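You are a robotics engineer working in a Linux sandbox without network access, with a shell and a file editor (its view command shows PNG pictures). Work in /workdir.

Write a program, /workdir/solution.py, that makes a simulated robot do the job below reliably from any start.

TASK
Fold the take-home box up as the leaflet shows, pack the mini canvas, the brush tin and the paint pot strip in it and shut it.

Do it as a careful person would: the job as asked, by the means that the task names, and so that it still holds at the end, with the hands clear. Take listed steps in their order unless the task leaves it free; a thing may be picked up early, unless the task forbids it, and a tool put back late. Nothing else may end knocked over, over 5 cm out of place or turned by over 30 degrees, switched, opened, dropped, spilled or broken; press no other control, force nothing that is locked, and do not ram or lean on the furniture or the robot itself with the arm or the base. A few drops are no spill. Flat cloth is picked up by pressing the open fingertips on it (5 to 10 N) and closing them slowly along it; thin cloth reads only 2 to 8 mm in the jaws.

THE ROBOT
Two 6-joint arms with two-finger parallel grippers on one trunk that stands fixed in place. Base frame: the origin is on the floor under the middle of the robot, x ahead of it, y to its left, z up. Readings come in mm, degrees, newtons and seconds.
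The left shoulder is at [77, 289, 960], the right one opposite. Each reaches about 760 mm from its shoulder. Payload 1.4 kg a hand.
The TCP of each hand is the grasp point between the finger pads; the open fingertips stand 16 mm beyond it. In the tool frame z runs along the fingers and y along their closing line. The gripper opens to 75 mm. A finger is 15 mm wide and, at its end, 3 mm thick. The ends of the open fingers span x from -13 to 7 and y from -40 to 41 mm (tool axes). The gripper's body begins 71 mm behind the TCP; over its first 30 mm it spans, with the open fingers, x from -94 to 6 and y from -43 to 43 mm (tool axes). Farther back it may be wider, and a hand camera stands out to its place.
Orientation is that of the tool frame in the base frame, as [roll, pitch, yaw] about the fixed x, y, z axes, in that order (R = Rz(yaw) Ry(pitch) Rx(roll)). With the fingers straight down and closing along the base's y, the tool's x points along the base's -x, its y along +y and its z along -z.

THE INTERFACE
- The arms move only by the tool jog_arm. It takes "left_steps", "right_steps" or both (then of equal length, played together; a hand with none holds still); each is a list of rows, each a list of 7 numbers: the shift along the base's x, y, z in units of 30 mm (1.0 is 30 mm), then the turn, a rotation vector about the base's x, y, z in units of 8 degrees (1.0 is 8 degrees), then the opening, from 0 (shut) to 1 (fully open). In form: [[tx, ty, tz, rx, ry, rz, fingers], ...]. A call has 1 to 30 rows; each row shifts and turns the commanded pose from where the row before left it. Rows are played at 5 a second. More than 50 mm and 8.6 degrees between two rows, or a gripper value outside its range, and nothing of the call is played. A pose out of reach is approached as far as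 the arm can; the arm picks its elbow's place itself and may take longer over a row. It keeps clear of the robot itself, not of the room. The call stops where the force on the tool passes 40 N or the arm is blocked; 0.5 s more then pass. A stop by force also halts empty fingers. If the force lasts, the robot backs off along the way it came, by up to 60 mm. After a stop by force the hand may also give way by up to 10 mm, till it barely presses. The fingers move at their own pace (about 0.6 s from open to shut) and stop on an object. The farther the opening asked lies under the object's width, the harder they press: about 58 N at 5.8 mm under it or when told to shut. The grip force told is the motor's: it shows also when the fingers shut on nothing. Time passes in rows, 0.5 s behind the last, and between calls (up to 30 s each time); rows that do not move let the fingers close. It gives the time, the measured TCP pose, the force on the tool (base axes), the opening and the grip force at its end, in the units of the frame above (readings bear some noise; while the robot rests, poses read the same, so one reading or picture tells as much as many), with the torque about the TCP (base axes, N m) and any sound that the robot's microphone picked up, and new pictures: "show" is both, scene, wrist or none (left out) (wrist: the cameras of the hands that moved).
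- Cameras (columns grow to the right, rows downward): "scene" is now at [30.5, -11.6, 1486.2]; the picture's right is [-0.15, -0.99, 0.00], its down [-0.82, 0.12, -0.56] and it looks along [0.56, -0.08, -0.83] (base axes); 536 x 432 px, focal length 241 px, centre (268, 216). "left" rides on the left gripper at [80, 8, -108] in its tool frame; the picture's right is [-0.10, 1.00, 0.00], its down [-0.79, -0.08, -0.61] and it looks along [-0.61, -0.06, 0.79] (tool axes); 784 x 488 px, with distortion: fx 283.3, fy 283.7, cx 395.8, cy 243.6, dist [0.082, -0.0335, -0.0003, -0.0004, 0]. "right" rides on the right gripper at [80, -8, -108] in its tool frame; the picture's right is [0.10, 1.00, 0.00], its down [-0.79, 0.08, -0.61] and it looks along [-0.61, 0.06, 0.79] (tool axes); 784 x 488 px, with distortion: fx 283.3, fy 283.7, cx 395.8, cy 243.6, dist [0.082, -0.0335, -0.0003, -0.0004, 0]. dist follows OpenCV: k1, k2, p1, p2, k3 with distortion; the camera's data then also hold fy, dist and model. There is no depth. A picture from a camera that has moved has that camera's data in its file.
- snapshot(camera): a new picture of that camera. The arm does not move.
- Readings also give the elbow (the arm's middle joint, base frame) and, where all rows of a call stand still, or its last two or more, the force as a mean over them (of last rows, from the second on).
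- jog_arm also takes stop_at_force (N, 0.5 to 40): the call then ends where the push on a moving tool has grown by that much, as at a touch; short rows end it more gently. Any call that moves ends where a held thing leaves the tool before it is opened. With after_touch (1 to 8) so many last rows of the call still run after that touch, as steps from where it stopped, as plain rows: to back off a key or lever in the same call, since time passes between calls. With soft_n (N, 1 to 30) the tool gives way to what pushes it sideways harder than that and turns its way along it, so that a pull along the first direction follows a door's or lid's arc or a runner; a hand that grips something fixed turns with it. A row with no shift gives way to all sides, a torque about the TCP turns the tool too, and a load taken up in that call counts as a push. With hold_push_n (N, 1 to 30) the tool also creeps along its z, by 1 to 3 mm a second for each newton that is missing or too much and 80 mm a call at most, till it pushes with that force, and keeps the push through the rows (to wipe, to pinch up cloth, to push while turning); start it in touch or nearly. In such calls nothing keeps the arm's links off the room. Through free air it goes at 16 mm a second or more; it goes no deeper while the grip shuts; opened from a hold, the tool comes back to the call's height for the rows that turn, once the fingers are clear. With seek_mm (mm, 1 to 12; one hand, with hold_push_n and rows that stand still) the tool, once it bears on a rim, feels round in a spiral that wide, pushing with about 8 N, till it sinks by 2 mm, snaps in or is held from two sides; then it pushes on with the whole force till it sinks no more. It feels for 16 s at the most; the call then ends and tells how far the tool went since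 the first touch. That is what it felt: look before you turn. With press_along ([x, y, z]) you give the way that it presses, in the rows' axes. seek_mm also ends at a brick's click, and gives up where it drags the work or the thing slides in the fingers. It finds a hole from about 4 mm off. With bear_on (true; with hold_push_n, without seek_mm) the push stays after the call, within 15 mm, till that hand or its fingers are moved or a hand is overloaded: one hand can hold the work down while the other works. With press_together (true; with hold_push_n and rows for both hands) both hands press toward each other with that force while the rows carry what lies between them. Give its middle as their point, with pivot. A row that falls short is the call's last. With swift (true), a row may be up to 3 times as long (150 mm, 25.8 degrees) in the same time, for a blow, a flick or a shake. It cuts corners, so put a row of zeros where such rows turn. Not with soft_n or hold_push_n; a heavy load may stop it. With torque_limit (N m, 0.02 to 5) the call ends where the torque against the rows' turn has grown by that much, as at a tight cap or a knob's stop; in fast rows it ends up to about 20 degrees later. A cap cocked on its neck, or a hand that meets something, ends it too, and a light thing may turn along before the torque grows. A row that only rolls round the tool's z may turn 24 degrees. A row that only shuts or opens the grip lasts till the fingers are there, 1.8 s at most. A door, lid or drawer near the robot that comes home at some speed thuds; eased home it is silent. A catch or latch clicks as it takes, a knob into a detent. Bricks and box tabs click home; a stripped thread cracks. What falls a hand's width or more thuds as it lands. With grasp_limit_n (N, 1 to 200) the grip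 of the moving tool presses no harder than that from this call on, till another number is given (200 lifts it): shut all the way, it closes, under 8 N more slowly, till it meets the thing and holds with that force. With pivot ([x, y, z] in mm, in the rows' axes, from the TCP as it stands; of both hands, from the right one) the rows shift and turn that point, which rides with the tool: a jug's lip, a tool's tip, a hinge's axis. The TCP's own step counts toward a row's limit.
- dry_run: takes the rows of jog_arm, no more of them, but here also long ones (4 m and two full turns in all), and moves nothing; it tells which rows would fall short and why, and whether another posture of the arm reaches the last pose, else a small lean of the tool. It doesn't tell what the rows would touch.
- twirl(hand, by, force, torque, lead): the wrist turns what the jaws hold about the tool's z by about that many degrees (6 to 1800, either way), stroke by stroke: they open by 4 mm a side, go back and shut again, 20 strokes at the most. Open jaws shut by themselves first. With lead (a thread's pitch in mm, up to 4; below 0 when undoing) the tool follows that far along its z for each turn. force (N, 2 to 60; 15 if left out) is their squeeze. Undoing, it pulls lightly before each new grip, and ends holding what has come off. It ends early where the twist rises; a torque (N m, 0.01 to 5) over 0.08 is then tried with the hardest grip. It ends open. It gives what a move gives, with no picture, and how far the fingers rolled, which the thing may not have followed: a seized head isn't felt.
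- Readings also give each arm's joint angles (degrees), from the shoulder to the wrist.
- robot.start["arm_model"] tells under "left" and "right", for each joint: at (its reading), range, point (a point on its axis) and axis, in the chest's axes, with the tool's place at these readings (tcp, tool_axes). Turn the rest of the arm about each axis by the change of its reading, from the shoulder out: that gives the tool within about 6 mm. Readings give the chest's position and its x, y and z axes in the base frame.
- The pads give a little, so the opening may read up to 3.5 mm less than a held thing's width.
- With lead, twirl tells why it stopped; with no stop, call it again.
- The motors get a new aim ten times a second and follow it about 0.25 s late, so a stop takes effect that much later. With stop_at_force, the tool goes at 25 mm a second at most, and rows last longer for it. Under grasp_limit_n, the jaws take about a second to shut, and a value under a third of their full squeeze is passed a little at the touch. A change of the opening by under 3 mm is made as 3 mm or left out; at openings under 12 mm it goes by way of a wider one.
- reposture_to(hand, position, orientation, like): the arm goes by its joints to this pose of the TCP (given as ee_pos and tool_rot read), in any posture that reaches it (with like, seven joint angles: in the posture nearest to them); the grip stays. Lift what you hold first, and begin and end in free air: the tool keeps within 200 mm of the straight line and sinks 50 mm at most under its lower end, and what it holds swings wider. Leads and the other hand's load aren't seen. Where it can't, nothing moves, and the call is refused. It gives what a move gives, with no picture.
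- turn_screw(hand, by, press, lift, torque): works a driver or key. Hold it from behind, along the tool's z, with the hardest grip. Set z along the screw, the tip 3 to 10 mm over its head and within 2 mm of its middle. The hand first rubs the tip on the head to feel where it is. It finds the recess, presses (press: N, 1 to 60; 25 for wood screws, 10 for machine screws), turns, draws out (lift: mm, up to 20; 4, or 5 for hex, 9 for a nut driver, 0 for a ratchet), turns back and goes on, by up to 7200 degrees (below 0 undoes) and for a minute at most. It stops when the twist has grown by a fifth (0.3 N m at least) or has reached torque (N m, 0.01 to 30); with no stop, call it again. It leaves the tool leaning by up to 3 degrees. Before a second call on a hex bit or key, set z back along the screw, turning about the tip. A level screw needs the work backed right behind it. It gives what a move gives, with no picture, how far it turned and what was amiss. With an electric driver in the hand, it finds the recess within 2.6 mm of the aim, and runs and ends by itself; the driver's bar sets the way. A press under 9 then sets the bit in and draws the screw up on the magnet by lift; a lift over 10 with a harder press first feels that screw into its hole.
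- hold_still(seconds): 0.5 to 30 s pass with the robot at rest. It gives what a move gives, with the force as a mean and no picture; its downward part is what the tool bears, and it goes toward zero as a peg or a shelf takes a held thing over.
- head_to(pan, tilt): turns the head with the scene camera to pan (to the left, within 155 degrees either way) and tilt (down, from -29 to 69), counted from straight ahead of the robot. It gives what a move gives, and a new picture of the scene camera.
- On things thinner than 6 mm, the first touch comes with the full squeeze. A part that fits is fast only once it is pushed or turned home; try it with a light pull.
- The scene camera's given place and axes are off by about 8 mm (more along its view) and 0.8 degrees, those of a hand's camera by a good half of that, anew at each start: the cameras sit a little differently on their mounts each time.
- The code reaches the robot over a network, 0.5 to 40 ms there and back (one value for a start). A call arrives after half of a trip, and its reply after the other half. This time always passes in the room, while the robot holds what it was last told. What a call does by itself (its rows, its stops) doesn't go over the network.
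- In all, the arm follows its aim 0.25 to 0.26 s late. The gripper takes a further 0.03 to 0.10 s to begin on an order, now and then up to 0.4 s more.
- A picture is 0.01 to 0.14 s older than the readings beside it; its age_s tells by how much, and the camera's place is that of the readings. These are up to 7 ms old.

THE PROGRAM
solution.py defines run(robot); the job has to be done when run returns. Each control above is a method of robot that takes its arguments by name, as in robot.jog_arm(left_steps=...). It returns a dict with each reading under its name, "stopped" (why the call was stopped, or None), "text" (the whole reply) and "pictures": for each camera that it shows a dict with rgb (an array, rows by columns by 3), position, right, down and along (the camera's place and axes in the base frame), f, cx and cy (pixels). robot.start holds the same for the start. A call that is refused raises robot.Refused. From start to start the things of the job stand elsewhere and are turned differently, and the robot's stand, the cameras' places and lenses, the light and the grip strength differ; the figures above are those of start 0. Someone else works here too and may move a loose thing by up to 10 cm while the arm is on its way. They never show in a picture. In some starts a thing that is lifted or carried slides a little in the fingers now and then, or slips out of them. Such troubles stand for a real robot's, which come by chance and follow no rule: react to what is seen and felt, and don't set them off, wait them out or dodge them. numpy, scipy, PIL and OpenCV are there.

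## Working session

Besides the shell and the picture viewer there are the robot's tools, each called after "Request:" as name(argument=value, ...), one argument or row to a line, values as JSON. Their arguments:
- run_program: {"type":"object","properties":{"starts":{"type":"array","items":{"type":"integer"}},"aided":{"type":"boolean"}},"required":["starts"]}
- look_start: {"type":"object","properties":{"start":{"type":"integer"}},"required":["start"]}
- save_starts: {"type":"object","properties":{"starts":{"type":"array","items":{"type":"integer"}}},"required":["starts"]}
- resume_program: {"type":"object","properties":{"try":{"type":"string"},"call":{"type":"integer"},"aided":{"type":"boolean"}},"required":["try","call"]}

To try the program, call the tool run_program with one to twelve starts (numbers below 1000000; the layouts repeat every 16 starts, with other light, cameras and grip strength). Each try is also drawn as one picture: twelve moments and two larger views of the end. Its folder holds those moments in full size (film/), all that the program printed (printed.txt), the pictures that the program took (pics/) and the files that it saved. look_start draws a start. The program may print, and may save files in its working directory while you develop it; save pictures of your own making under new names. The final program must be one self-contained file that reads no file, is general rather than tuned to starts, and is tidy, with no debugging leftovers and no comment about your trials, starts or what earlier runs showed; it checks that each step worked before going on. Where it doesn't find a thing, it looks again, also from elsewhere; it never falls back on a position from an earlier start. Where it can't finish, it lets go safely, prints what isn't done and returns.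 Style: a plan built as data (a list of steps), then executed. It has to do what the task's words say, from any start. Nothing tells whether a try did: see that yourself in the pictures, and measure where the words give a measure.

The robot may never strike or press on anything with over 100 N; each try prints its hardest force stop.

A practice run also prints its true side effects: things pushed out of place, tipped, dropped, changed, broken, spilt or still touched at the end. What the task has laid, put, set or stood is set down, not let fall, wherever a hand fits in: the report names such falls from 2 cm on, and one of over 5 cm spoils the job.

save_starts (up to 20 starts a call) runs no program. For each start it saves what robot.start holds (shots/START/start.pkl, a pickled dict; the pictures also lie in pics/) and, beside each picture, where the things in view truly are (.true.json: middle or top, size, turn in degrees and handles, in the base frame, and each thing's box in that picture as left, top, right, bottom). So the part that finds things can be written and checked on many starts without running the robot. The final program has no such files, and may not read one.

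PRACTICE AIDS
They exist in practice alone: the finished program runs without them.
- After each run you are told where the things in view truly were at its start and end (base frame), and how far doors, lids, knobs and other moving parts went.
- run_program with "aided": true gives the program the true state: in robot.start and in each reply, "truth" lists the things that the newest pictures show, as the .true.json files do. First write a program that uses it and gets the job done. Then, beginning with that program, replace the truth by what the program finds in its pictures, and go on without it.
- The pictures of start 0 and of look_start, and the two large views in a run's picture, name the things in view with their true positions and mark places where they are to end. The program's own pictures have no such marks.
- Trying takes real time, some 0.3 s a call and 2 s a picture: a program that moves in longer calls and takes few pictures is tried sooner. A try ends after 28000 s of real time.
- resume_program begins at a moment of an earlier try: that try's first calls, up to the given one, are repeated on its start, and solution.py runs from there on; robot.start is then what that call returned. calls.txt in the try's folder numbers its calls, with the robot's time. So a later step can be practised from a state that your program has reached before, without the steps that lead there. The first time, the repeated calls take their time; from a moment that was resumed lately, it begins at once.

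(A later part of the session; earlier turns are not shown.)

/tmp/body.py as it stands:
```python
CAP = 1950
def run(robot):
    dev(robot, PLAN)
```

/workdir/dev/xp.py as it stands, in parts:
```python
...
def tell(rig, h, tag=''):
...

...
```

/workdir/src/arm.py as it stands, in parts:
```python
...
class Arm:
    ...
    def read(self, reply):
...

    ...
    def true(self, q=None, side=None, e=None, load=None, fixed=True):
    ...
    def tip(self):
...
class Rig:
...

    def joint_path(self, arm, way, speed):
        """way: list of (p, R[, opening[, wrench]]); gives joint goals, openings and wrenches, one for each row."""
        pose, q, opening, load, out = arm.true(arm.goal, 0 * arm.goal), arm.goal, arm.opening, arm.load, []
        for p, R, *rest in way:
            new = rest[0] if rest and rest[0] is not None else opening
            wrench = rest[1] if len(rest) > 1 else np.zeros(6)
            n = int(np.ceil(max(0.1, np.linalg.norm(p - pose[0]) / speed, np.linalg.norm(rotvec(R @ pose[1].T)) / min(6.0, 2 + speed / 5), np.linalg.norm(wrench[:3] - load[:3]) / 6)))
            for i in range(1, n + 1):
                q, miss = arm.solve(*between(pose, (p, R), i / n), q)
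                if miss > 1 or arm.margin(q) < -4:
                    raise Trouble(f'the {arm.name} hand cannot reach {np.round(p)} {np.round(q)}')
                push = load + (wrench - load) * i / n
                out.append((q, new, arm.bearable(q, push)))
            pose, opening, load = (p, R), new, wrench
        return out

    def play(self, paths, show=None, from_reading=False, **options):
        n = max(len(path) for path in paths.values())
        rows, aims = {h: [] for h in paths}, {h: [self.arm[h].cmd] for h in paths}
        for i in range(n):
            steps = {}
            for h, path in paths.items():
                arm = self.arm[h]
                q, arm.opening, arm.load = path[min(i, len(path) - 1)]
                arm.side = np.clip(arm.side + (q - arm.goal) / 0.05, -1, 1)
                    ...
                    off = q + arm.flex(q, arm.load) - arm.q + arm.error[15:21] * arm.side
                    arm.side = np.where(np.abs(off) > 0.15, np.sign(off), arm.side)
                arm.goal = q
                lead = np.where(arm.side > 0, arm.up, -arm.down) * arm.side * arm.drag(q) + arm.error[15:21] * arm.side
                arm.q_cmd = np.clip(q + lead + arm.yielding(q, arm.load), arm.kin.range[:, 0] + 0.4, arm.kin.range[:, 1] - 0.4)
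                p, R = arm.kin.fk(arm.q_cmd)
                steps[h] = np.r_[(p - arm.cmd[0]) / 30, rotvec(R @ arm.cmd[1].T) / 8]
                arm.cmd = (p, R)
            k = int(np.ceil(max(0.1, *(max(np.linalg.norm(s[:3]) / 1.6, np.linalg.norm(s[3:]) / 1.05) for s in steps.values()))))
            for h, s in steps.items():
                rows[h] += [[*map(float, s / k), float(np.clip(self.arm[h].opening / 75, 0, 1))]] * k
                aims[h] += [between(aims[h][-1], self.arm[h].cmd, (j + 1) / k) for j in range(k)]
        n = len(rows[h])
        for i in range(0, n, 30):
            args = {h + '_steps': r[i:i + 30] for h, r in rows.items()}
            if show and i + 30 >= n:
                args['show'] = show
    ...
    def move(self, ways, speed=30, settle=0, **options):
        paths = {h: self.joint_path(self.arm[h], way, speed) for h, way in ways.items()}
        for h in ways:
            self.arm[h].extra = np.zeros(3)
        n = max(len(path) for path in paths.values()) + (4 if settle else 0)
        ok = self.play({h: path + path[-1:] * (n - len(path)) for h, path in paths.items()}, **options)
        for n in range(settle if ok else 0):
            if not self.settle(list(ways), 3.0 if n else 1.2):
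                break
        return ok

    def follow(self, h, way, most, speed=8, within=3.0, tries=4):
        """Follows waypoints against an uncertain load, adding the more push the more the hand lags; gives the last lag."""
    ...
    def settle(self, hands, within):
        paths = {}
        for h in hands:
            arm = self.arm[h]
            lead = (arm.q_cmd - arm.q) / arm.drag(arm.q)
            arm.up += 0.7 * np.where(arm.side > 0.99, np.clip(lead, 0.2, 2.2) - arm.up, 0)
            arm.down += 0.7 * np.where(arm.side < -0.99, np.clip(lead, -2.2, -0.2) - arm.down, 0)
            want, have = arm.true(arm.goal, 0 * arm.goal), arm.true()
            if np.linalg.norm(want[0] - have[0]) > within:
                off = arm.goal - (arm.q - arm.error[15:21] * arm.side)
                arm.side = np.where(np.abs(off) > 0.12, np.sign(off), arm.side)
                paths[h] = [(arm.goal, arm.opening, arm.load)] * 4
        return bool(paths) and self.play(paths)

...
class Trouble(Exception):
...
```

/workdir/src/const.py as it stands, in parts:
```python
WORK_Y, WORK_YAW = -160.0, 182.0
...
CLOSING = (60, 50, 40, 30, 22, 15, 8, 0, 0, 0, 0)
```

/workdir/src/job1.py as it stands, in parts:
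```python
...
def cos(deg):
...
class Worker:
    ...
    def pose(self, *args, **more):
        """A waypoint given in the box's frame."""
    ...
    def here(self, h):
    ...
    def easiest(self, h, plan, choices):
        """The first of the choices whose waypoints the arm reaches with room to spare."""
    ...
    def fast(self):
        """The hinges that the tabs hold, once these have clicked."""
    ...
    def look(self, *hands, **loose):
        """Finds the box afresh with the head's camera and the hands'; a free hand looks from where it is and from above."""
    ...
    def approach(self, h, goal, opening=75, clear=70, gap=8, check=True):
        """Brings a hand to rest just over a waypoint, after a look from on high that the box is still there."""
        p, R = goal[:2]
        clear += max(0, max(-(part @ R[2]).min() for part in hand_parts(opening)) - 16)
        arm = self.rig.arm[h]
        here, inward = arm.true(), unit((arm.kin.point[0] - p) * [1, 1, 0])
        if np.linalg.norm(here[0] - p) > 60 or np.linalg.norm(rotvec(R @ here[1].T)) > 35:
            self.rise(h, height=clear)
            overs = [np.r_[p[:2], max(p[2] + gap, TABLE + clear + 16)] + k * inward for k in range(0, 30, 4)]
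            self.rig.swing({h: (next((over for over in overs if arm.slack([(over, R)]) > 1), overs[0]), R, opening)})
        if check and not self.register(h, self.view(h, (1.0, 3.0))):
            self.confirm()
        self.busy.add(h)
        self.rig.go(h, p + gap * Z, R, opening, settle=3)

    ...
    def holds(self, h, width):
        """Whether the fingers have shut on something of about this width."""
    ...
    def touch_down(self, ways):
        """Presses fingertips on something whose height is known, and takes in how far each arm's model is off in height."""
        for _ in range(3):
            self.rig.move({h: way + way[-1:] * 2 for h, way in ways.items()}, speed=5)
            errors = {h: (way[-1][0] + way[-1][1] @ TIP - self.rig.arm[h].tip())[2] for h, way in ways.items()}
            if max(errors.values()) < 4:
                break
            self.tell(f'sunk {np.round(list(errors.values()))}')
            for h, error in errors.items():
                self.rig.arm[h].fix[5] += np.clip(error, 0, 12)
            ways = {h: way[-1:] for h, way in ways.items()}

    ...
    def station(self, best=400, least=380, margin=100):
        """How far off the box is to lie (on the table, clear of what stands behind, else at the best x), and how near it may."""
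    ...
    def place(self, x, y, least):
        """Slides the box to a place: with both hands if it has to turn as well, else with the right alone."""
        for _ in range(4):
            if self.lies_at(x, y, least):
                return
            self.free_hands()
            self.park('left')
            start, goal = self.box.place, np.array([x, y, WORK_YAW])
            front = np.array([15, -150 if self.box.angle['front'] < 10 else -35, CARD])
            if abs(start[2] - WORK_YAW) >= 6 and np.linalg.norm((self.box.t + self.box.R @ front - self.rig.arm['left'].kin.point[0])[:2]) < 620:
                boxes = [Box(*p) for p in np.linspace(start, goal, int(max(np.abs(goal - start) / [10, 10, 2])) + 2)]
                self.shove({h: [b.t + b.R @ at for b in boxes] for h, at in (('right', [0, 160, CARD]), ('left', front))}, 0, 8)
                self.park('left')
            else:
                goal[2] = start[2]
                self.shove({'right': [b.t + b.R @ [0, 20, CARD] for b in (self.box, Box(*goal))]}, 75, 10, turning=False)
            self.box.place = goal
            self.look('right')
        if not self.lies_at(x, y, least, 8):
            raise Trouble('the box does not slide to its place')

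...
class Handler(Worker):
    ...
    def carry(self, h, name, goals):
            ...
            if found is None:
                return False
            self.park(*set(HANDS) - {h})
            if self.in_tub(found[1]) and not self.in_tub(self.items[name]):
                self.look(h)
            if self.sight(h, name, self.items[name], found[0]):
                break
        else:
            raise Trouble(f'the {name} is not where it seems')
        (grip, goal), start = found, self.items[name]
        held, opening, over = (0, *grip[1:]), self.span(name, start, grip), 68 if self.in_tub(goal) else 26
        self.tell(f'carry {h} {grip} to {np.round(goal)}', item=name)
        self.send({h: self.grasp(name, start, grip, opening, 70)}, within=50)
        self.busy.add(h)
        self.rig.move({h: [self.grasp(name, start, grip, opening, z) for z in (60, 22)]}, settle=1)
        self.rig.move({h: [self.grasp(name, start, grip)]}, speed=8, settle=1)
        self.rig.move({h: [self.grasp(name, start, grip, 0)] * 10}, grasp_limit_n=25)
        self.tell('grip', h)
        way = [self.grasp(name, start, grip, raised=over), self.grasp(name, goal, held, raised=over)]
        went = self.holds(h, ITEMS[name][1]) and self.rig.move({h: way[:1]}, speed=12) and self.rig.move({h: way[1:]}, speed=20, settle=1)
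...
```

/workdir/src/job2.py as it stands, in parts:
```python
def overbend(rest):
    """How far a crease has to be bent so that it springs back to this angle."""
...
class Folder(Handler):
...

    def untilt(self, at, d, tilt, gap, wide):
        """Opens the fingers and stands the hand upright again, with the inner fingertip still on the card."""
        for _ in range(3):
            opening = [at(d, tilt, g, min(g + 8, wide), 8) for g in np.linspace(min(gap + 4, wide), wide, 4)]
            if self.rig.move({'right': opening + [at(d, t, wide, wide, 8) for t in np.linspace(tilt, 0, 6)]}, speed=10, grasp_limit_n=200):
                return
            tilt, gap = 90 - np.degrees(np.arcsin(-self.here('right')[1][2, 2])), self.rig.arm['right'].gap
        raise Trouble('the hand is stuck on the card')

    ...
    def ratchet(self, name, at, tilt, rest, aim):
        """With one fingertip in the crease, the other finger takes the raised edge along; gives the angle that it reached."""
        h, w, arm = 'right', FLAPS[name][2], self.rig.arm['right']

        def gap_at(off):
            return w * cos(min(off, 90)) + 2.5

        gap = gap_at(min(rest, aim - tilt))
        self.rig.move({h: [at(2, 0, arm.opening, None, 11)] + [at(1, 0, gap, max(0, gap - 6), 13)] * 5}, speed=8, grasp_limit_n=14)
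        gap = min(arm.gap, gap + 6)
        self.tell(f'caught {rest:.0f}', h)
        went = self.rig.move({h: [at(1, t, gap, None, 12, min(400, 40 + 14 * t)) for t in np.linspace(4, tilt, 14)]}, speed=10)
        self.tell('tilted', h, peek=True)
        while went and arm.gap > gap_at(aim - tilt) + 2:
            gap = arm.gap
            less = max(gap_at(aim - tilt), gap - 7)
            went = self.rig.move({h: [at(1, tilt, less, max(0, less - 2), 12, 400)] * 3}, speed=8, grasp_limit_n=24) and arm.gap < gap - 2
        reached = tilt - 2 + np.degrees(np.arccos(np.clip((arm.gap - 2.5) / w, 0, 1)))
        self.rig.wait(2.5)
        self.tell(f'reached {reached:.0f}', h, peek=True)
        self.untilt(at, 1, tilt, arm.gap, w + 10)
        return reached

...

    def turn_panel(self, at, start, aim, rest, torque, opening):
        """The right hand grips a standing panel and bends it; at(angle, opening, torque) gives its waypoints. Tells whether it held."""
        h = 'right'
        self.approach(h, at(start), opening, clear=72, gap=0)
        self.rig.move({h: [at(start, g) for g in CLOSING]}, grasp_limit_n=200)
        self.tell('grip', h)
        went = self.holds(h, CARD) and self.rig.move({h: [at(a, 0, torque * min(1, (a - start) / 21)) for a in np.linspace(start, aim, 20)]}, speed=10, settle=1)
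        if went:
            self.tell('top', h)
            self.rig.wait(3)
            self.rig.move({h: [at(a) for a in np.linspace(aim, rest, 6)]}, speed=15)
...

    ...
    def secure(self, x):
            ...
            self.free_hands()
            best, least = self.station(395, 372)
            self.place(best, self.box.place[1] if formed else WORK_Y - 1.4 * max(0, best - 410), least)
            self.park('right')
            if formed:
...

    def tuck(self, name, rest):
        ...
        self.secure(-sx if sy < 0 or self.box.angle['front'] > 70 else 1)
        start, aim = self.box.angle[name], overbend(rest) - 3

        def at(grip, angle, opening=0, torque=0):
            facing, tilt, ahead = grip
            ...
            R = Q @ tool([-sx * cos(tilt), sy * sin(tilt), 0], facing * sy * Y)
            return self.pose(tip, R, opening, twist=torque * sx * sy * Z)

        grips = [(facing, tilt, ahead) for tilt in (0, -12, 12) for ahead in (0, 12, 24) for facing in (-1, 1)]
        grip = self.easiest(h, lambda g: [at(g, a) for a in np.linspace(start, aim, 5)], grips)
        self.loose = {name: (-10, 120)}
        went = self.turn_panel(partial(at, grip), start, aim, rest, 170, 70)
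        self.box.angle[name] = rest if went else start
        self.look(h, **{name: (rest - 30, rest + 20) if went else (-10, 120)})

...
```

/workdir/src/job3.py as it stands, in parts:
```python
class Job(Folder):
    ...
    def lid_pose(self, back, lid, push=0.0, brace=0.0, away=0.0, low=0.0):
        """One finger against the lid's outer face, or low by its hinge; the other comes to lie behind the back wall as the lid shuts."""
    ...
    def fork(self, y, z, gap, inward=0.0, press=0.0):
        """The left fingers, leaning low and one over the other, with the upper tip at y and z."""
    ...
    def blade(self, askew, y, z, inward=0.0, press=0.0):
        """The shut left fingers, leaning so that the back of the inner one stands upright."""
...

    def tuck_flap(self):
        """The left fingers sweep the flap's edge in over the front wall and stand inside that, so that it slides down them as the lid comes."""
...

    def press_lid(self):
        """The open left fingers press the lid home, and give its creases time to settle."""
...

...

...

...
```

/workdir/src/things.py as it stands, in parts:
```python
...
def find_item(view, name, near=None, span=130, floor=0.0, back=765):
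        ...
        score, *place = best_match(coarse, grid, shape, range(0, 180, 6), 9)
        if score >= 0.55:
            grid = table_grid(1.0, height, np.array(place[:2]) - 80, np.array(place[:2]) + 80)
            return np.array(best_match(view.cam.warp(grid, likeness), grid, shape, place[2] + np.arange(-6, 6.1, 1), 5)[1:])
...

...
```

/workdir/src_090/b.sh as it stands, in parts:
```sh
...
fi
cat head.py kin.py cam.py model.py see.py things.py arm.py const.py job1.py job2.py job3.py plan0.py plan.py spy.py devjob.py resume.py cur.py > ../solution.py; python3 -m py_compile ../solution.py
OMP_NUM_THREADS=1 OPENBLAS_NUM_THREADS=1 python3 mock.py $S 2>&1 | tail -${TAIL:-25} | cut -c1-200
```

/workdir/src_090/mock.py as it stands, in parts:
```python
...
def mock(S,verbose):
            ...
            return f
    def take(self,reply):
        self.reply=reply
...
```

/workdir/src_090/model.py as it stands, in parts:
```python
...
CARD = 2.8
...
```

```bash
cd /workdir/runs; grep -hE " L7[38] r" 08[5-9]*/log.txt 09*/log.txt | sed -E 's/.* (L7[38]) r [^ ]+ e=([-0-9,]+)\/.*/\1 \2/' | paste - - | tr '\n' '|'; echo; cd ../src; rm -rf ../src_092; cp -r . ../src_092; python3 - <<'P'
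def sub(f,a,b,n=1):
    s=open(f).read(); assert s.count(a)==n,(f,a,s.count(a)); open(f,'w').write(s.replace(a,b))
sub('things.py',"        if score >= 0.55:\n","        expected = near is not None and np.linalg.norm(place[:2] - near[:2]) < 22 and abs((place[2] - near[2] + 90) % 180 - 90) < 13\n        if score >= (0.38 if expected else 0.55):\n")
sub('job1.py',"""        for _ in range(4):
            found = self.find_grip""","""        for _ in range(3):
            found = self.find_grip""")
sub('job1.py',"""                break
        else:
            raise Trouble(f'the {name} is not where it seems')
""","""                break
""")
sub('arm.py',"from_reading=False, **options):","from_reading=False, pace=1.6, **options):")
sub('arm.py',"np.linalg.norm(s[:3]) / 1.6,","np.linalg.norm(s[:3]) / pace,")
sub('arm.py',"return bool(paths) and self.play(paths)","return bool(paths) and self.play(paths, pace=0.5)")
sub('arm.py',"""        for n in range(settle if ok else 0):
            if not self.settle(list(ways), 3.0 if n else 1.2):
""","""        for within in (1.2, 3, 3, 8, 8)[:settle if ok else 0]:
            if not self.settle(list(ways), within):
""")
sub('arm.py',"    def joint_path(",'''    def slipped(self):
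        """Whether the last call was stopped only because the squeeze went off the fingers."""
        return 'left the tool' in (self.reply['stopped'] or '')

    def joint_path(''')
sub('job1.py',"opening, settle=3)","opening, settle=5)")
sub('job2.py',"""            best, least = self.station(395, 372)
            self.place(best, self.box.place[1] if formed else WORK_Y - 1.4 * max(0, best - 410), least)
""","""            best, least = self.station(395, 372, 100 if formed else 84)
            self.place(best, self.box.place[1] if formed else WORK_Y - 2 * max(0, best - 400), least)
""")
sub('job2.py',"""    def turn_panel(self, at, start, aim, rest, torque, opening):
        \"\"\"The right hand grips a standing panel and bends it; at(angle, opening, torque) gives its waypoints. Tells whether it held.\"\"\"
        h = 'right'
        self.approach(h, at(start), opening, clear=72, gap=0)
        self.rig.move({h: [at(start, g) for g in CLOSING]}, grasp_limit_n=200)
        self.tell('grip', h)
        went = self.holds(h, CARD) and self.rig.move({h: [at(a, 0, torque * min(1, (a - start) / 21))""","""    def turn_ear(self, at, start, aim, rest, sag):
        \"\"\"The right hand grips an ear and bends it; at(angle, opening, torque, outward) gives its waypoints. Tells whether it held.\"\"\"
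        h = 'right'
        self.approach(h, at(start, out=sag), 70, clear=72, gap=0)
        self.rig.move({h: [at(start, g, out=sag * g / 70) for g in CLOSING]}, grasp_limit_n=200)
        self.tell('grip', h)
        went = self.holds(h, CARD) and self.rig.move({h: [at(a, 0, 170 * min(1, (a - start) / 21))""")
sub('job2.py',"def at(grip, angle, opening=0, torque=0):","def at(grip, angle, opening=0, torque=0, out=0):")
sub('job2.py',"return self.pose(tip, R, opening, twist=torque * sx * sy * Z)","return self.pose(tip + out * sx * X, R, opening, twist=torque * sx * sy * Z)")
sub('job2.py',"        start, aim = self.box.angle[name], overbend(rest) - 3\n","        start, aim, sag = self.box.angle[name], overbend(rest) - 3, max(0, 53 * cos(self.box.angle[side]) - 16)\n")
sub('job2.py',"lambda g: [at(g, a) for a in np.linspace(start, aim, 5)], grips)","lambda g: [at(g, a, out=sag * (a == start)) for a in np.linspace(start, aim, 5)], grips)")
sub('job2.py',"went = self.turn_panel(partial(at, grip), start, aim, rest, 170, 70)","went = self.turn_ear(partial(at, grip), start, aim, rest, sag)")
sub('job2.py',"self.look(h, **{name: (rest - 30, rest + 20) if went else (-10, 120)})","self.look(h, **({name: (rest - 30, rest + 20)} if went else {name: (-10, 120)} if side in self.fast() else {name: (-10, 120), side: (30, 95)}))")
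# ratchet and roll go on after a stop that only tells of a slack squeeze
sub('job2.py',"""        went = self.rig.move({h: [at(1, t, gap, None, 12, min(400, 40 + 14 * t)) for t in np.linspace(4, tilt, 14)]}, speed=10)
""","""        tilts = np.linspace(4, tilt, 14)
        for _ in range(3):
            went = self.rig.move({h: [at(1, t, gap, None, 12, min(400, 40 + 14 * t)) for t in tilts]}, speed=10)
            if not self.rig.slipped():
                break
            gap, tilts = arm.gap, tilts[tilts >= min(self.tilt(), tilt)]
""")
sub('job2.py',"went = self.rig.move({h: [at(1, tilt, less, max(0, less - 2), 12, 400)] * 3}, speed=8, grasp_limit_n=24) and arm.gap < gap - 2","went = self.rig.move({h: [at(1, tilt, less, max(0, less - 2), 12, 400)] * 3}, speed=8, grasp_limit_n=24)\n            went = (went or self.rig.slipped()) and arm.gap < gap - 2")
sub('job2.py',"reached = tilt - 2 + np.degrees","reached = self.tilt() - 2 + np.degrees")
sub('job2.py',"tilt, gap = 90 - np.degrees(np.arcsin(-self.here('right')[1][2, 2])), self.rig.arm['right'].gap","tilt, gap = self.tilt(), self.rig.arm['right'].gap")
sub('job2.py',"    def untilt(",'''    def tilt(self):
        return np.degrees(np.arccos(min(1, -self.here('right')[1][2, 2])))

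    def untilt(''')
old=open('job3.py').read(); a=old.index("    def tuck_flap("); b=old.index("    def press_lid(")
new='''    def sweep_flap(self, at):
        """The left fingers draw the flap's edge down and in over the front wall; tells whether they then stand inside that."""
        h, arm = 'left', self.rig.arm['left']
        self.rig.move({h: [at(-130, 82), at(-116, 82)]}, speed=12, settle=1)
        self.tell('ready', h, peek=True)
        self.rig.follow(h, [at(-100, 81, 1), at(-92, 74, 2), at(-84, 67, 3), at(-73, 63, 4)], 7, speed=6, within=4, tries=3)
        self.tell(f'swept x={arm.extra @ self.box.R}', h, peek=True)
        self.rig.follow(h, [at(-74, 54, 4, 1), at(-75, 47, 4, 2.5)], 7, speed=5, within=4, tries=2)
        self.tell(f'down x={arm.extra @ self.box.R}', h, peek=True)
        _, y, z = (arm.tip() - self.box.t) @ self.box.R
        return y > -86 and z < 53 or y > -74 and z < 57

    def lower_lid(self, at):
        """The right hand brings the lid down, so that the flap slides down the left fingers; tells whether it came."""
        for lid, push, most in ((73, 6, 14), (78, 8, 20), (82, 9.5, 99)):
            self.rig.move({'left': [at(-75, 47, 2.5)] * 4, 'right': [self.lid_pose(90, lid, push, -0.2 * push)] * 4}, speed=6)
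            self.tell(f'L{lid}', 'right', peek=True)
            if self.rig.arm['right'].true()[0][2] > self.here('right')[0][2] + most:
                self.rig.move({'right': [self.lid_pose(90, 58, 3)] * 3}, speed=6)
                return False
        return True

    def tuck_flap(self):
        """Leads the flap in behind the front wall, with the left fingers as a shoehorn."""
        h = 'left'
        at = partial(self.blade, self.easiest(h, lambda k: [self.blade(k, -130, 82), self.blade(k, -70, 46)], (0, 8, 16, 24)))
        self.rig.move({h: [self.fork(-84, 55, 20), self.fork(-88, 61, 20), self.fork(-122, 66, 20)]}, speed=10)
        for lid in (67, 61, 69, 57, None):
            if self.sweep_flap(at) and self.lower_lid(at):
                break
            self.rig.move({h: [at(-80, 62), at(-92, 64), at(-125, 66)]}, speed=8)
            if lid is None:
                raise Trouble('the flap does not go in')
            self.rig.follow('right', [self.lid_pose(90, lid, 3)], 5, within=3, tries=3)
        self.tell('left', h)
        self.rig.move({h: [at(-77, 47)] * 3 + [at(-84, 66), at(-110, 85)], 'right': [self.lid_pose(90, 83, 6, -1)]}, speed=6)
        self.tell('out', h, peek=True)
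        self.box.angle.update(lid=85, flap=90, bearN=90, bearF=90)

'''
open('job3.py','w').write(old[:a]+new+old[b:])
P
grep -n "turn_panel" *.py
```

```text
L73 -1,3,2	L78 -1,5,3|L73 17,-0,-35	L78 23,11,-41|L73 -2,3,0	L78 -2,6,5|L73 -2,6,2	L78 -2,8,7|L73 0,3,2	L78 0,5,5|L73 -2,4,2	L78 -2,7,7|L73 -7,5,1	L78 -6,6,2|L73 -4,0,1	L78 -4,2,4|L73 -1,5,1	L78 -1,6,0|L73 -1,-3,2	L78 -1,-0,7|L73 -2,2,1	L78 -2,4,4|L73 1,0,1	L78 0,3,-1|L73 0,5,0	L78 1,5,2|L73 -2,2,2	L78 -2,4,4|L73 0,3,-0	L78 -0,5,0|L73 -3,5,16	L78 -4,10,22|L73 -10,16,15	L78 -10,19,20|
```

```bash
cd /workdir/src; python3 - <<'P'
def sub(f,a,b,n=1):
    s=open(f).read(); assert s.count(a)==n,(f,a,s.count(a)); open(f,'w').write(s.replace(a,b))
sub('job3.py',"((73, 6, 14), (78, 8, 20), (82, 9.5, 99))","((73, 6, 11), (78, 8, 15), (82, 9.5, 19))")
sub('job2.py',"self.look(h, **({name: (rest - 30, rest + 20)} if went else {name: (-10, 120)} if side in self.fast() else {name: (-10, 120), side: (30, 95)}))","self.look(h, **{name: (rest - 30, rest + 20) if went else (-10, 120)})")
s=open('plan.py').read()
s=s.replace(', 7),',', 9),').replace('78, 4)','78, 6)').replace('68, 4)','68, 6)').replace('87, 3)','87, 5)').replace('88, 2)','88, 4)').replace('tries=8','tries=10')
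open('plan.py','w').write(s)
P
cat plan.py | sed -n 4,31p; sed -i "s/def take(self,reply):/def take(self,reply):/" mock.py; printf 'CAP = 1950\ndef run(robot):\n    dev(robot, PLAN)\n' > /tmp/body.py; S="0 2 14 10" FAST=1 ./b.sh - < /tmp/body.py
```

```text
PLAN = [
    Step('find the blank and the things to pack', Job.survey),
    Step('find the hands', Job.find_hands),
    Step('make room', Job.make_room, done=lambda job: not job.in_the_way(), tries=10),
    Step('lay the blank straight', Job.lay_straight),
    Step('calibrate the left hand', Job.calibrate, ('left',)),
    Step('calibrate the right hand', Job.calibrate, ('right',)),
    bending('fold the far side up', Job.crease, 'sideF', 75, 68, 9),
    bending('fold the near side up', Job.crease, 'sideN', 75, 68, 9),
    bending('turn the near back ear in', Job.tuck, 'bearN', 95, 78, 6),
    bending('turn the far back ear in', Job.tuck, 'bearF', 95, 78, 6),
    bending('turn the far front ear in', Job.tuck, 'fearF', 84, 68, 6),
    bending('turn the near front ear in', Job.tuck, 'fearN', 82, 68, 6),
    Step('crease the wall top', Job.bend_top, done=lambda job: job.bent(top=27), tries=4),
    Step('fold the front wall up and roll it over the ears till the tabs click', Job.close_front, done=Job.fast, tries=5),
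    bending('fold the flap in', Job.crease, 'flap', 70, 58, 9),
    bending('fold the far wing up', Job.crease, 'wingF', 80, 64, 9),
    bending('fold the far wing in', Job.fold_over, 'wingF', 95, 87, 5),
    bending('fold the near wing up', Job.crease, 'wingN', 80, 64, 9),
    bending('fold the near wing in', Job.fold_over, 'wingN', 95, 87, 5),
    bending('keep the near back ear in', Job.tuck, 'bearN', 96, 88, 4),
    bending('keep the far back ear in', Job.tuck, 'bearF', 96, 88, 4),
    Step('bring the tub within reach of both hands', Job.present),
    *(Step(f'pack the {name}', Job.pack, (name,), lambda job, name=name: job.packed(name), 5) for name in SLOTS),
    Step('fold the back wall up', Job.raise_lid, done=lambda job: job.bent(back=18)),
    Step('shut the lid', Job.shut_lid, done=lambda job: job.lid_angle() > 174, tries=4),
]
   shoved brush tin
mock 0: sim 1321s cpu 30.4s
   shoved paint pot strip
mock 2: sim 1268s cpu 30.5s
   shoved brush tin
   shoved paint pot strip
mock 14: sim 1318s cpu 32.0s
   tight left 0 0
mock 10: sim 1122s cpu 22.3s
```

```bash
cd /workdir/runs; for s in 66 67 71 73 74 75; do echo "## $s"; awk '/== fold the flap/{p=1} /== bring the tub/{p=0} p' 092_start$s/log.txt | grep -E "^CKPT|stroke|look|glance|TROUBLE" | sed -E 's/top:90\/[0-9]+ inner:90\/[0-9]+//; s/\[.*\] off=[^ ]+//; s/box=.*//; s/CKPT [0-9]+ //' | cut -c1-90 | tr '\n' '|' | sed 's/  */ /g'; echo; done
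```

```text
## 66
607 == fold the flap in t=942|607 stroke flap from -1: 56 0 1 score 10 |635 look flap=72|635 == fold the far wing up t=990|649 look |649 stroke wingF from 1: 56 -25 1 score -4 |687 look wingF=86 |687 == fold the far wing in t=1077|687 stroke wingF from 85: 39 0 1 score 10 |708 look wingF=99 |708 == fold the near wing up t=1114|725 look |725 stroke wingN from 0: 35 0 -1 score 7 |746 glance bearN:98/94 wingN:21/16 |755 glance bearN:98/94 |765 glance bearN:98/94 wingN:33/37 wingN=37|777 glance bearN:98/94 wingN:73/77 wingN=77|784 look |784 == fold the near wing in t=1236|784 stroke wingN from 74: 27 0 -1 score 4 |805 look wingN=98|805 == keep the near back ear in t=1271|805 == keep the far back ear in t=1271|822 look |849 look bearF=94 |
## 67
509 == fold the flap in t=784|509 stroke flap from -1: 56 0 1 score 10 |538 look bearF:98/93 flap=73|538 == fold the far wing up t=832|550 look bearF:98/93 |550 stroke wingF from 1: 56 -25 1 score 5 |593 look bearF:98/93 wingF:74/78 wingF=78 |593 == fold the far wing in t=928|593 stroke wingF from 74: 39 0 1 score 10 |613 look bearF:98/93 wingF=98 |613 == fold the near wing up t=962|627 look bearF:98/93 |627 stroke wingN from 0: 44 30 -1 score -16 |650 glance wingN:31/37 wingN=37|661 glance flap:67/72 wingN:46/56 wingN=56|673 glance wingN:93/88 wingN=88|680 look bearF:97/93 flap:69/72 |680 == fold the near wing in t=1072|680 == keep the near back ear in t=1072|680 == keep the far back ear in t=1072|
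## 71
416 == fold the flap in t=674|428 look bearN=94 |428 stroke flap from -1: 56 0 1 score 10 |456 look flap=72|456 == fold the far wing up t=736|456 stroke wingF from 1: 56 -25 1 score -0 |471 glance wingF=3 |480 glance wingF=4 |512 look wingF:73/78 wingF=78|512 == fold the far wing in t=836|512 stroke wingF from 73: 39 0 1 score 10 |533 look wingF:73/78 wingF=78 |533 stroke wingF from 73: 39 0 1 score 10 |555 look wingF:85/90 wingF=90|555 stroke wingF from 85: 39 0 -1 score 10 |577 look flap:61/57 wingF=100|577 == fold the near wing up t=948|594 look |594 stroke wingN from 0: 44 30 1 score -18 |621 glance flap=57|631 glance flap=57|644 glance wingN:71/75 flap=57 wingN=75 |656 glance flap:61/57 wingN:89/82 flap=57 wingN=82|663 look |663 == fold the near wing in t=1090|663 stroke wingN from 82: 39 0 -1 score 9 |685 look wingN=93|685 == keep the near back ear in t=1129|685 == keep the far back ear in t=1129|702 look |727 look bearF=96|
## 73
488 == fold the flap in t=784|488 stroke flap from -1: 56 0 1 score 10 |517 look flap=73|517 == fold the far wing up t=833|530 look |530 stroke wingF from 0: 56 -25 1 score 1 |566 look wingF:73/77 wingF=77|566 == fold the far wing in t=917|566 stroke wingF from 73: 39 0 1 score 10 |588 look wingF:88/97 wingF=97 |588 == fold the near wing up t=954|603 look wingF:91/97 |603 stroke wingN from 1: 50 0 -1 score 4 |651 look wingN=79 |651 == fold the near wing in t=1060|651 stroke wingN from 76: 39 0 -1 score 8 |673 look wingN=97|673 == keep the near back ear in t=1097|673 == keep the far back ear in t=1097|688 look |713 look bearF=94 |
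## 74
387 == fold the flap in t=618|387 stroke flap from -1: 56 0 1 score 10 |422 look bearF:93/88 flap:59/56 flap=56 |422 == fold the far wing up t=681|422 stroke wingF from 1: 56 -25 1 score 4 |464 look bearF:93/88 wingF=77|464 == fold the far wing in t=764|464 stroke wingF from 74: 39 0 1 score 10 |486 look bearF:92/88 wingF=98 |486 == fold the near wing up t=802|500 look |500 stroke wingN from 0: 40 30 1 score 4 |514 glance wingN:6/0 |524 glance wingN:7/0 |533 glance wingN:7/0 |541 glance wingN:7/0 |548 look wingN:6/0 |562 look wingN:6/0 |562 stroke wingN from 6: 40 0 1 score 6 |583 glance wingN=36|596 glance wingN=80|603 look |603 == fold the near wing in t=973|603 stroke wingN from 80: 31 0 1 score 7 |622 look wingN=98|622 == keep the near back ear in t=1004|622 == keep the far back ear in t=1004|
## 75
555 == fold the flap in t=840|555 stroke flap from -1: 56 0 1 score 10 |583 look flap=46 |583 stroke flap from 48: 56 0 1 score 10 |603 look flap=70|603 == fold the far wing up t=918|603 stroke wingF from 1: 56 -25 1 score -3 |640 look wingF=85|640 == fold the far wing in t=986|664 look |664 stroke wingF from 85: 39 0 1 score 10 |686 look wingF=99 |686 == fold the near wing up t=1058|701 look |701 stroke wingN from 0: 44 0 1 score 7 |716 glance wingN:6/0 |725 glance wingN:6/0 |744 glance flap:67/62 flap=62 wingN=34|756 glance flap:68/62 wingN=82|763 look |763 == fold the near wing in t=1174|763 stroke wingN from 82: 39 0 -1 score 5 |785 look wingN=98|785 == keep the near back ear in t=1211|785 == keep the far back ear in t=1211|
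```

```bash
cd /workdir/src; sed -i "s/'flap', 70, 58, 9/'flap', 70, 63, 9/" plan.py; printf 'CAP = 1950\ndef run(robot):\n    dev(robot, PLAN)\n' > /tmp/body.py; S="3" FAST=1 ./b.sh - < /tmp/body.py; ls ../runs | grep 092
```

```text
mock 3: sim 1131s cpu 19.5s
092_start64
092_start65
092_start66
092_start67
092_start68
092_start69
092_start71
092_start73
092_start74
092_start75
092_start76
092_start78
```

Request:
run_program(
  starts=[80,81,82,84,85,86,87,89,90,91,92,94],
  aided=false,
)

```text
start 80: the program ran to its end; ended at 1951 s after 1083 calls; force stops 3, the hardest at 40 N; side effects: none; picture: runs/093_start80/film.png
truly, at the start (base frame, mm): take-home box middle [492.0, -295.0, 731.0], turned 171.0 degrees; mini canvas middle [486.0, 188.0, 738.0], turned 136.0 degrees; take-home box inside top [492.0, -296.0, 733.0], turned 171.0 degrees; brush tin middle [636.0, -44.0, 738.0], turned -51.0 degrees; paint pot strip middle [495.0, 9.0, 739.0], turned -96.0 degrees; take-home box right front ear middle [399.0, -161.0, 731.0], turned to -0.0 degrees (shut 90.0, open 0.0); take-home box right side middle [380.0, -277.0, 731.0], turned to -0.0 degrees (shut 90.0, open 0.0); take-home box front wall middle [511.0, -178.0, 731.0], turned to -0.0 degrees (shut 90.0, open 0.0); take-home box wall top middle [516.0, -148.0, 731.0], turned to -0.0 degrees (shut 90.0, open 0.0); take-home box right back ear middle [362.0, -393.0, 731.0], turned to 0.0 degrees (shut 90.0, open 0.0); take-home box inner wall middle [520.0, -119.0, 731.0], turned to -0.0 degrees (shut 90.0, open 0.0); take-home box back wall middle [473.0, -411.0, 731.0], turned to -0.0 degrees (shut 90.0, open 0.0); take-home box left front ear middle [622.0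, -196.0, 731.0], turned to -0.0 degrees (shut 90.0, open 0.0); take-home box left side middle [604.0, -313.0, 731.0], turned to -0.0 degrees (shut 90.0, open 0.0); take-home box right lid wing middle [353.0, -510.0, 731.0], turned to 0.0 degrees (shut 90.0, open 0.0); take-home box left back ear middle [585.0, -429.0, 731.0], turned to 0.0 degrees (shut 90.0, open 0.0)
truly, at the end (base frame, mm): take-home box middle [449.0, -92.0, 732.0], turned -175.0 degrees; mini canvas middle [487.0, -99.0, 741.0], turned 96.0 degrees; take-home box inside top [449.0, -94.0, 733.0], turned -175.0 degrees; brush tin middle [439.0, -103.0, 741.0], turned -85.0 degrees; paint pot strip middle [397.0, -110.0, 742.0], turned 91.0 degrees; take-home box right side middle [362.0, -99.0, 758.0], turned to 88.6 degrees (shut 90.0, open 0.0); take-home box wall top middle [441.0, -4.0, 785.0], turned to 78.9 degrees (shut 90.0, open 0.0); take-home box inner wall middle [442.0, -8.0, 760.0], turned to 100.2 degrees (shut 90.0, open 0.0); take-home box front wall middle [441.0, -1.0, 758.0], turned to 89.6 degrees (shut 90.0, open 0.0); take-home box right back ear middle [398.0, -183.0, 759.0], turned to 93.0 degrees (shut 90.0, open 0.0); take-home box left side middle [535.0, -85.0, 758.0], turned to 88.6 degrees (shut 90.0, open 0.0); take-home box back wall middle [459.0, -210.0, 732.0], turned to -0.0 degrees (shut 90.0, open 0.0); take-home box left back ear middle [514.0, -173.0, 759.0], turned to 94.5 degrees (shut 90.0, open 0.0); take-home box right lid wing middle [388.0, -333.0, 752.0], turned to 94.6 degrees (shut 90.0, open 0.0); take-home box lid flap middle [476.0, -416.0, 752.0], turned to 71.0 degrees (shut 90.0, open 0.0); take-home box lid middle [468.0, -323.0, 731.0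], turned to 0.0 degrees (shut 90.0, open 0.0)
truly, parts that move: take-home box right front ear turns from 90 (shut) to 0 (open) degrees: -0 at the start, -0.2 to 144.7 on the way, 89.6 at the end; take-home box right side turns from 90 (shut) to 0 (open) degrees: -0 at the start, -0.3 to 134.2 on the way, 88.6 at the end; take-home box front wall turns from 90 (shut) to 0 (open) degrees: -0 at the start, -3.9 to 93.9 on the way, 89.6 at the end; take-home box wall top turns from 90 (shut) to 0 (open) degrees: -0 at the start, -0.2 to 98.3 on the way, 78.9 at the end; take-home box right back ear turns from 90 (shut) to 0 (open) degrees: 0 at the start, -0.9 to 162.4 on the way, 93 at the end; take-home box inner wall turns from 90 (shut) to 0 (open) degrees: -0 at the start, -0 to 108.9 on the way, 100.2 at the end; take-home box back wall turns from 90 (shut) to 0 (open) degrees: -0 at the start, -1.6 to 2.2 on the way, -0 at the end; take-home box left front ear turns from 90 (shut) to 0 (open) degrees: -0 at the start, -0.6 to 146.9 on the way, 89.6 at the end
FAILED fold the back wall up: SystemError('time cap') [] t=1951

start 81: the program ran to its end; ended at 1480 s after 833 calls; force stops 2, the hardest at 40 N; side effects: none; picture: runs/093_start81/film.png
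truly, at the start (base frame, mm): take-home box middle [472.0, -267.0, 731.0], turned -175.0 degrees; mini canvas middle [437.0, 260.0, 738.0], turned -158.0 degrees; take-home box inside top [472.0, -269.0, 733.0], turned -175.0 degrees; brush tin middle [569.0, 20.0, 738.0], turned -160.0 degrees; paint pot strip middle [434.0, 66.0, 739.0], turned -140.0 degrees; take-home box right front ear middle [350.0, -159.0, 731.0], turned to -0.0 degrees (shut 90.0, open 0.0); take-home box right side middle [359.0, -276.0, 731.0], turned to 0.0 degrees (shut 90.0, open 0.0); take-home box front wall middle [462.0, -149.0, 731.0], turned to -0.0 degrees (shut 90.0, open 0.0); take-home box wall top middle [460.0, -120.0, 731.0], turned to -0.0 degrees (shut 90.0, open 0.0); take-home box inner wall middle [458.0, -90.0, 731.0], turned to -0.0 degrees (shut 90.0, open 0.0); take-home box right back ear middle [369.0, -394.0, 731.0], turned to 0.0 degrees (shut 90.0, open 0.0); take-home box left front ear middle [575.0, -141.0, 731.0], turned to -0.0 degrees (shut 90.0, open 0.0); take-home box left side middle [585.0, -258.0, 731.0], turned to 0.0 degrees (shut 90.0, open 0.0); take-home box back wall middle [482.0, -385.0, 731.0], turned to -0.0 degrees (shut 90.0, open 0.0); take-home box left back ear middle [594.0, -375.0, 731.0], turned to 0.0 degrees (shut 90.0, open 0.0); take-home box right lid wing middle [389.0, -510.0, 731.0], turned to 0.0 degrees (shut 90.0, open 0.0)
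truly, at the end (base frame, mm): take-home box wall top middle [386.0, -10.0, 785.0], turned to 83.2 degrees (shut 90.0, open 0.0); take-home box front wall middle [386.0, -7.0, 758.0], turned to 89.5 degrees (shut 90.0, open 0.0); take-home box inner wall middle [387.0, -14.0, 759.0], turned to 96.0 degrees (shut 90.0, open 0.0); take-home box lid flap middle [387.0, -18.0, 756.0], turned to 85.8 degrees (shut 90.0, open 0.0); take-home box lid middle [398.0, -105.0, 781.0], turned to 94.1 degrees (shut 90.0, open 0.0); take-home box right side middle [311.0, -109.0, 758.0], turned to 89.6 degrees (shut 90.0, open 0.0); take-home box right lid wing middle [319.0, -112.0, 760.0], turned to 97.6 degrees (shut 90.0, open 0.0); take-home box right back ear middle [351.0, -193.0, 758.0], turned to 89.9 degrees (shut 90.0, open 0.0); take-home box back wall middle [409.0, -190.0, 758.0], turned to 88.1 degrees (shut 90.0, open 0.0); take-home box left side middle [483.0, -87.0, 758.0], turned to 89.6 degrees (shut 90.0, open 0.0)
truly, parts that move: take-home box right front ear turns from 90 (shut) to 0 (open) degrees: -0 at the start, -13.9 to 143.9 on the way, 89.6 at the end; take-home box right side turns from 90 (shut) to 0 (open) degrees: 0 at the start, -0.3 to 141.4 on the way, 89.6 at the end; take-home box front wall turns from 90 (shut) to 0 (open) degrees: -0 at the start, -2.1 to 92.8 on the way, 89.5 at the end; take-home box wall top turns from 90 (shut) to 0 (open) degrees: -0 at the start, -0.3 to 98.4 on the way, 83.2 at the end; take-home box inner wall turns from 90 (shut) to 0 (open) degrees: -0 at the start, -0 to 106.4 on the way, 96 at the end; take-home box right back ear turns from 90 (shut) to 0 (open) degrees: 0 at the start, -13.9 to 162.7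 on the way, 89.9 at the end; take-home box left front ear turns from 90 (shut) to 0 (open) degrees: -0 at the start, -2.2 to 147.2 on the way, 89.6 at the end; take-home box left side turns from 90 (shut) to 0 (open) degrees: 0 at the start, 0 to 134.7 on the way, 89.6 at the end
END [] t=1480

start 82: the program ran to its end; ended at 1897 s after 1044 calls; force stops 1, the hardest at 40 N; side effects: none; picture: runs/093_start82/film.png
truly, at the start (base frame, mm): take-home box middle [540.0, -190.0, 731.0], turned 153.0 degrees; mini canvas middle [454.0, 171.0, 738.0], turned -39.0 degrees; take-home box inside top [539.0, -191.0, 733.0], turned 153.0 degrees; brush tin middle [565.0, 235.0, 738.0], turned -8.0 degrees; paint pot strip middle [616.0, 61.0, 739.0], turned 130.0 degrees; take-home box right side middle [439.0, -138.0, 731.0], turned to 0.0 degrees (shut 90.0, open 0.0); take-home box right back ear middle [385.0, -243.0, 731.0], turned to 0.0 degrees (shut 90.0, open 0.0); take-home box right front ear middle [493.0, -34.0, 731.0], turned to -0.0 degrees (shut 90.0, open 0.0); take-home box right lid wing middle [341.0, -352.0, 731.0], turned to 0.0 degrees (shut 90.0, open 0.0); take-home box back wall middle [486.0, -295.0, 731.0], turned to -0.0 degrees (shut 90.0, open 0.0); take-home box front wall middle [593.0, -84.0, 731.0], turned to -0.0 degrees (shut 90.0, open 0.0); take-home box wall top middle [607.0, -58.0, 731.0], turned to -0.0 degrees (shut 90.0, open 0.0); take-home box inner wall middle [620.0, -32.0, 731.0], turned to -0.0 degrees (shut 90.0, open 0.0); take-home box lid middle [434.0, -396.0, 731.0], turned to 0.0 degrees (shut 90.0, open 0.0); take-home box left side middle [640.0, -241.0, 731.0], turned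 to -0.0 degrees (shut 90.0, open 0.0); take-home box left back ear middle [586.0, -346.0, 731.0], turned to 0.0 degrees (shut 90.0, open 0.0)
truly, at the end (base frame, mm): take-home box middle [450.0, -113.0, 731.0], turned -173.0 degrees; take-home box wall top middle [439.0, -25.0, 785.0], turned to 84.4 degrees (shut 90.0, open 0.0); take-home box front wall middle [439.0, -21.0, 758.0], turned to 89.5 degrees (shut 90.0, open 0.0); take-home box inner wall middle [440.0, -28.0, 759.0], turned to 94.8 degrees (shut 90.0, open 0.0); take-home box lid flap middle [440.0, -33.0, 756.0], turned to 85.4 degrees (shut 90.0, open 0.0); take-home box lid middle [450.0, -120.0, 781.0], turned to 94.4 degrees (shut 90.0, open 0.0); take-home box right side middle [364.0, -123.0, 758.0], turned to 90.0 degrees (shut 90.0, open 0.0); take-home box right lid wing middle [372.0, -126.0, 761.0], turned to 99.8 degrees (shut 90.0, open 0.0); take-home box right back ear middle [403.0, -207.0, 758.0], turned to 89.5 degrees (shut 90.0, open 0.0); take-home box left side middle [536.0, -102.0, 758.0], turned to 89.7 degrees (shut 90.0, open 0.0); take-home box back wall middle [461.0, -205.0, 758.0], turned to 87.8 degrees (shut 90.0, open 0.0)
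truly, parts that move: take-home box right side turns from 90 (shut) to 0 (open) degrees: 0 at the start, 0 to 129.5 on the way, 90 at the end; take-home box right back ear turns from 90 (shut) to 0 (open) degrees: 0 at the start, -0.5 to 161.7 on the way, 89.5 at the end; take-home box right front ear turns from 90 (shut) to 0 (open) degrees: -0 at the start, -0 to 144.7 on the way, 89.9 at the end; take-home box right lid wing turns from 90 (shut) to 0 (open) degrees: 0 at the start, 0 to 170.4 on the way, 99.8 at the end; take-home box back wall turns from 90 (shut) to 0 (open) degrees: -0 at the start, -3.7 to 90.6 on the way, 87.8 at the end; take-home box front wall turns from 90 (shut) to 0 (open) degrees: -0 at the start, -4.7 to 95.7 on the way, 89.5 at the end; take-home box wall top turns from 90 (shut) to 0 (open) degrees: -0 at the start, -0.3 to 98 on the way, 84.4 at the end; take-home box inner wall turns from 90 (shut) to 0 (open) degrees: -0 at the start, -0.1 to 105.6 on the way, 94.8 at the end
END [] t=1897

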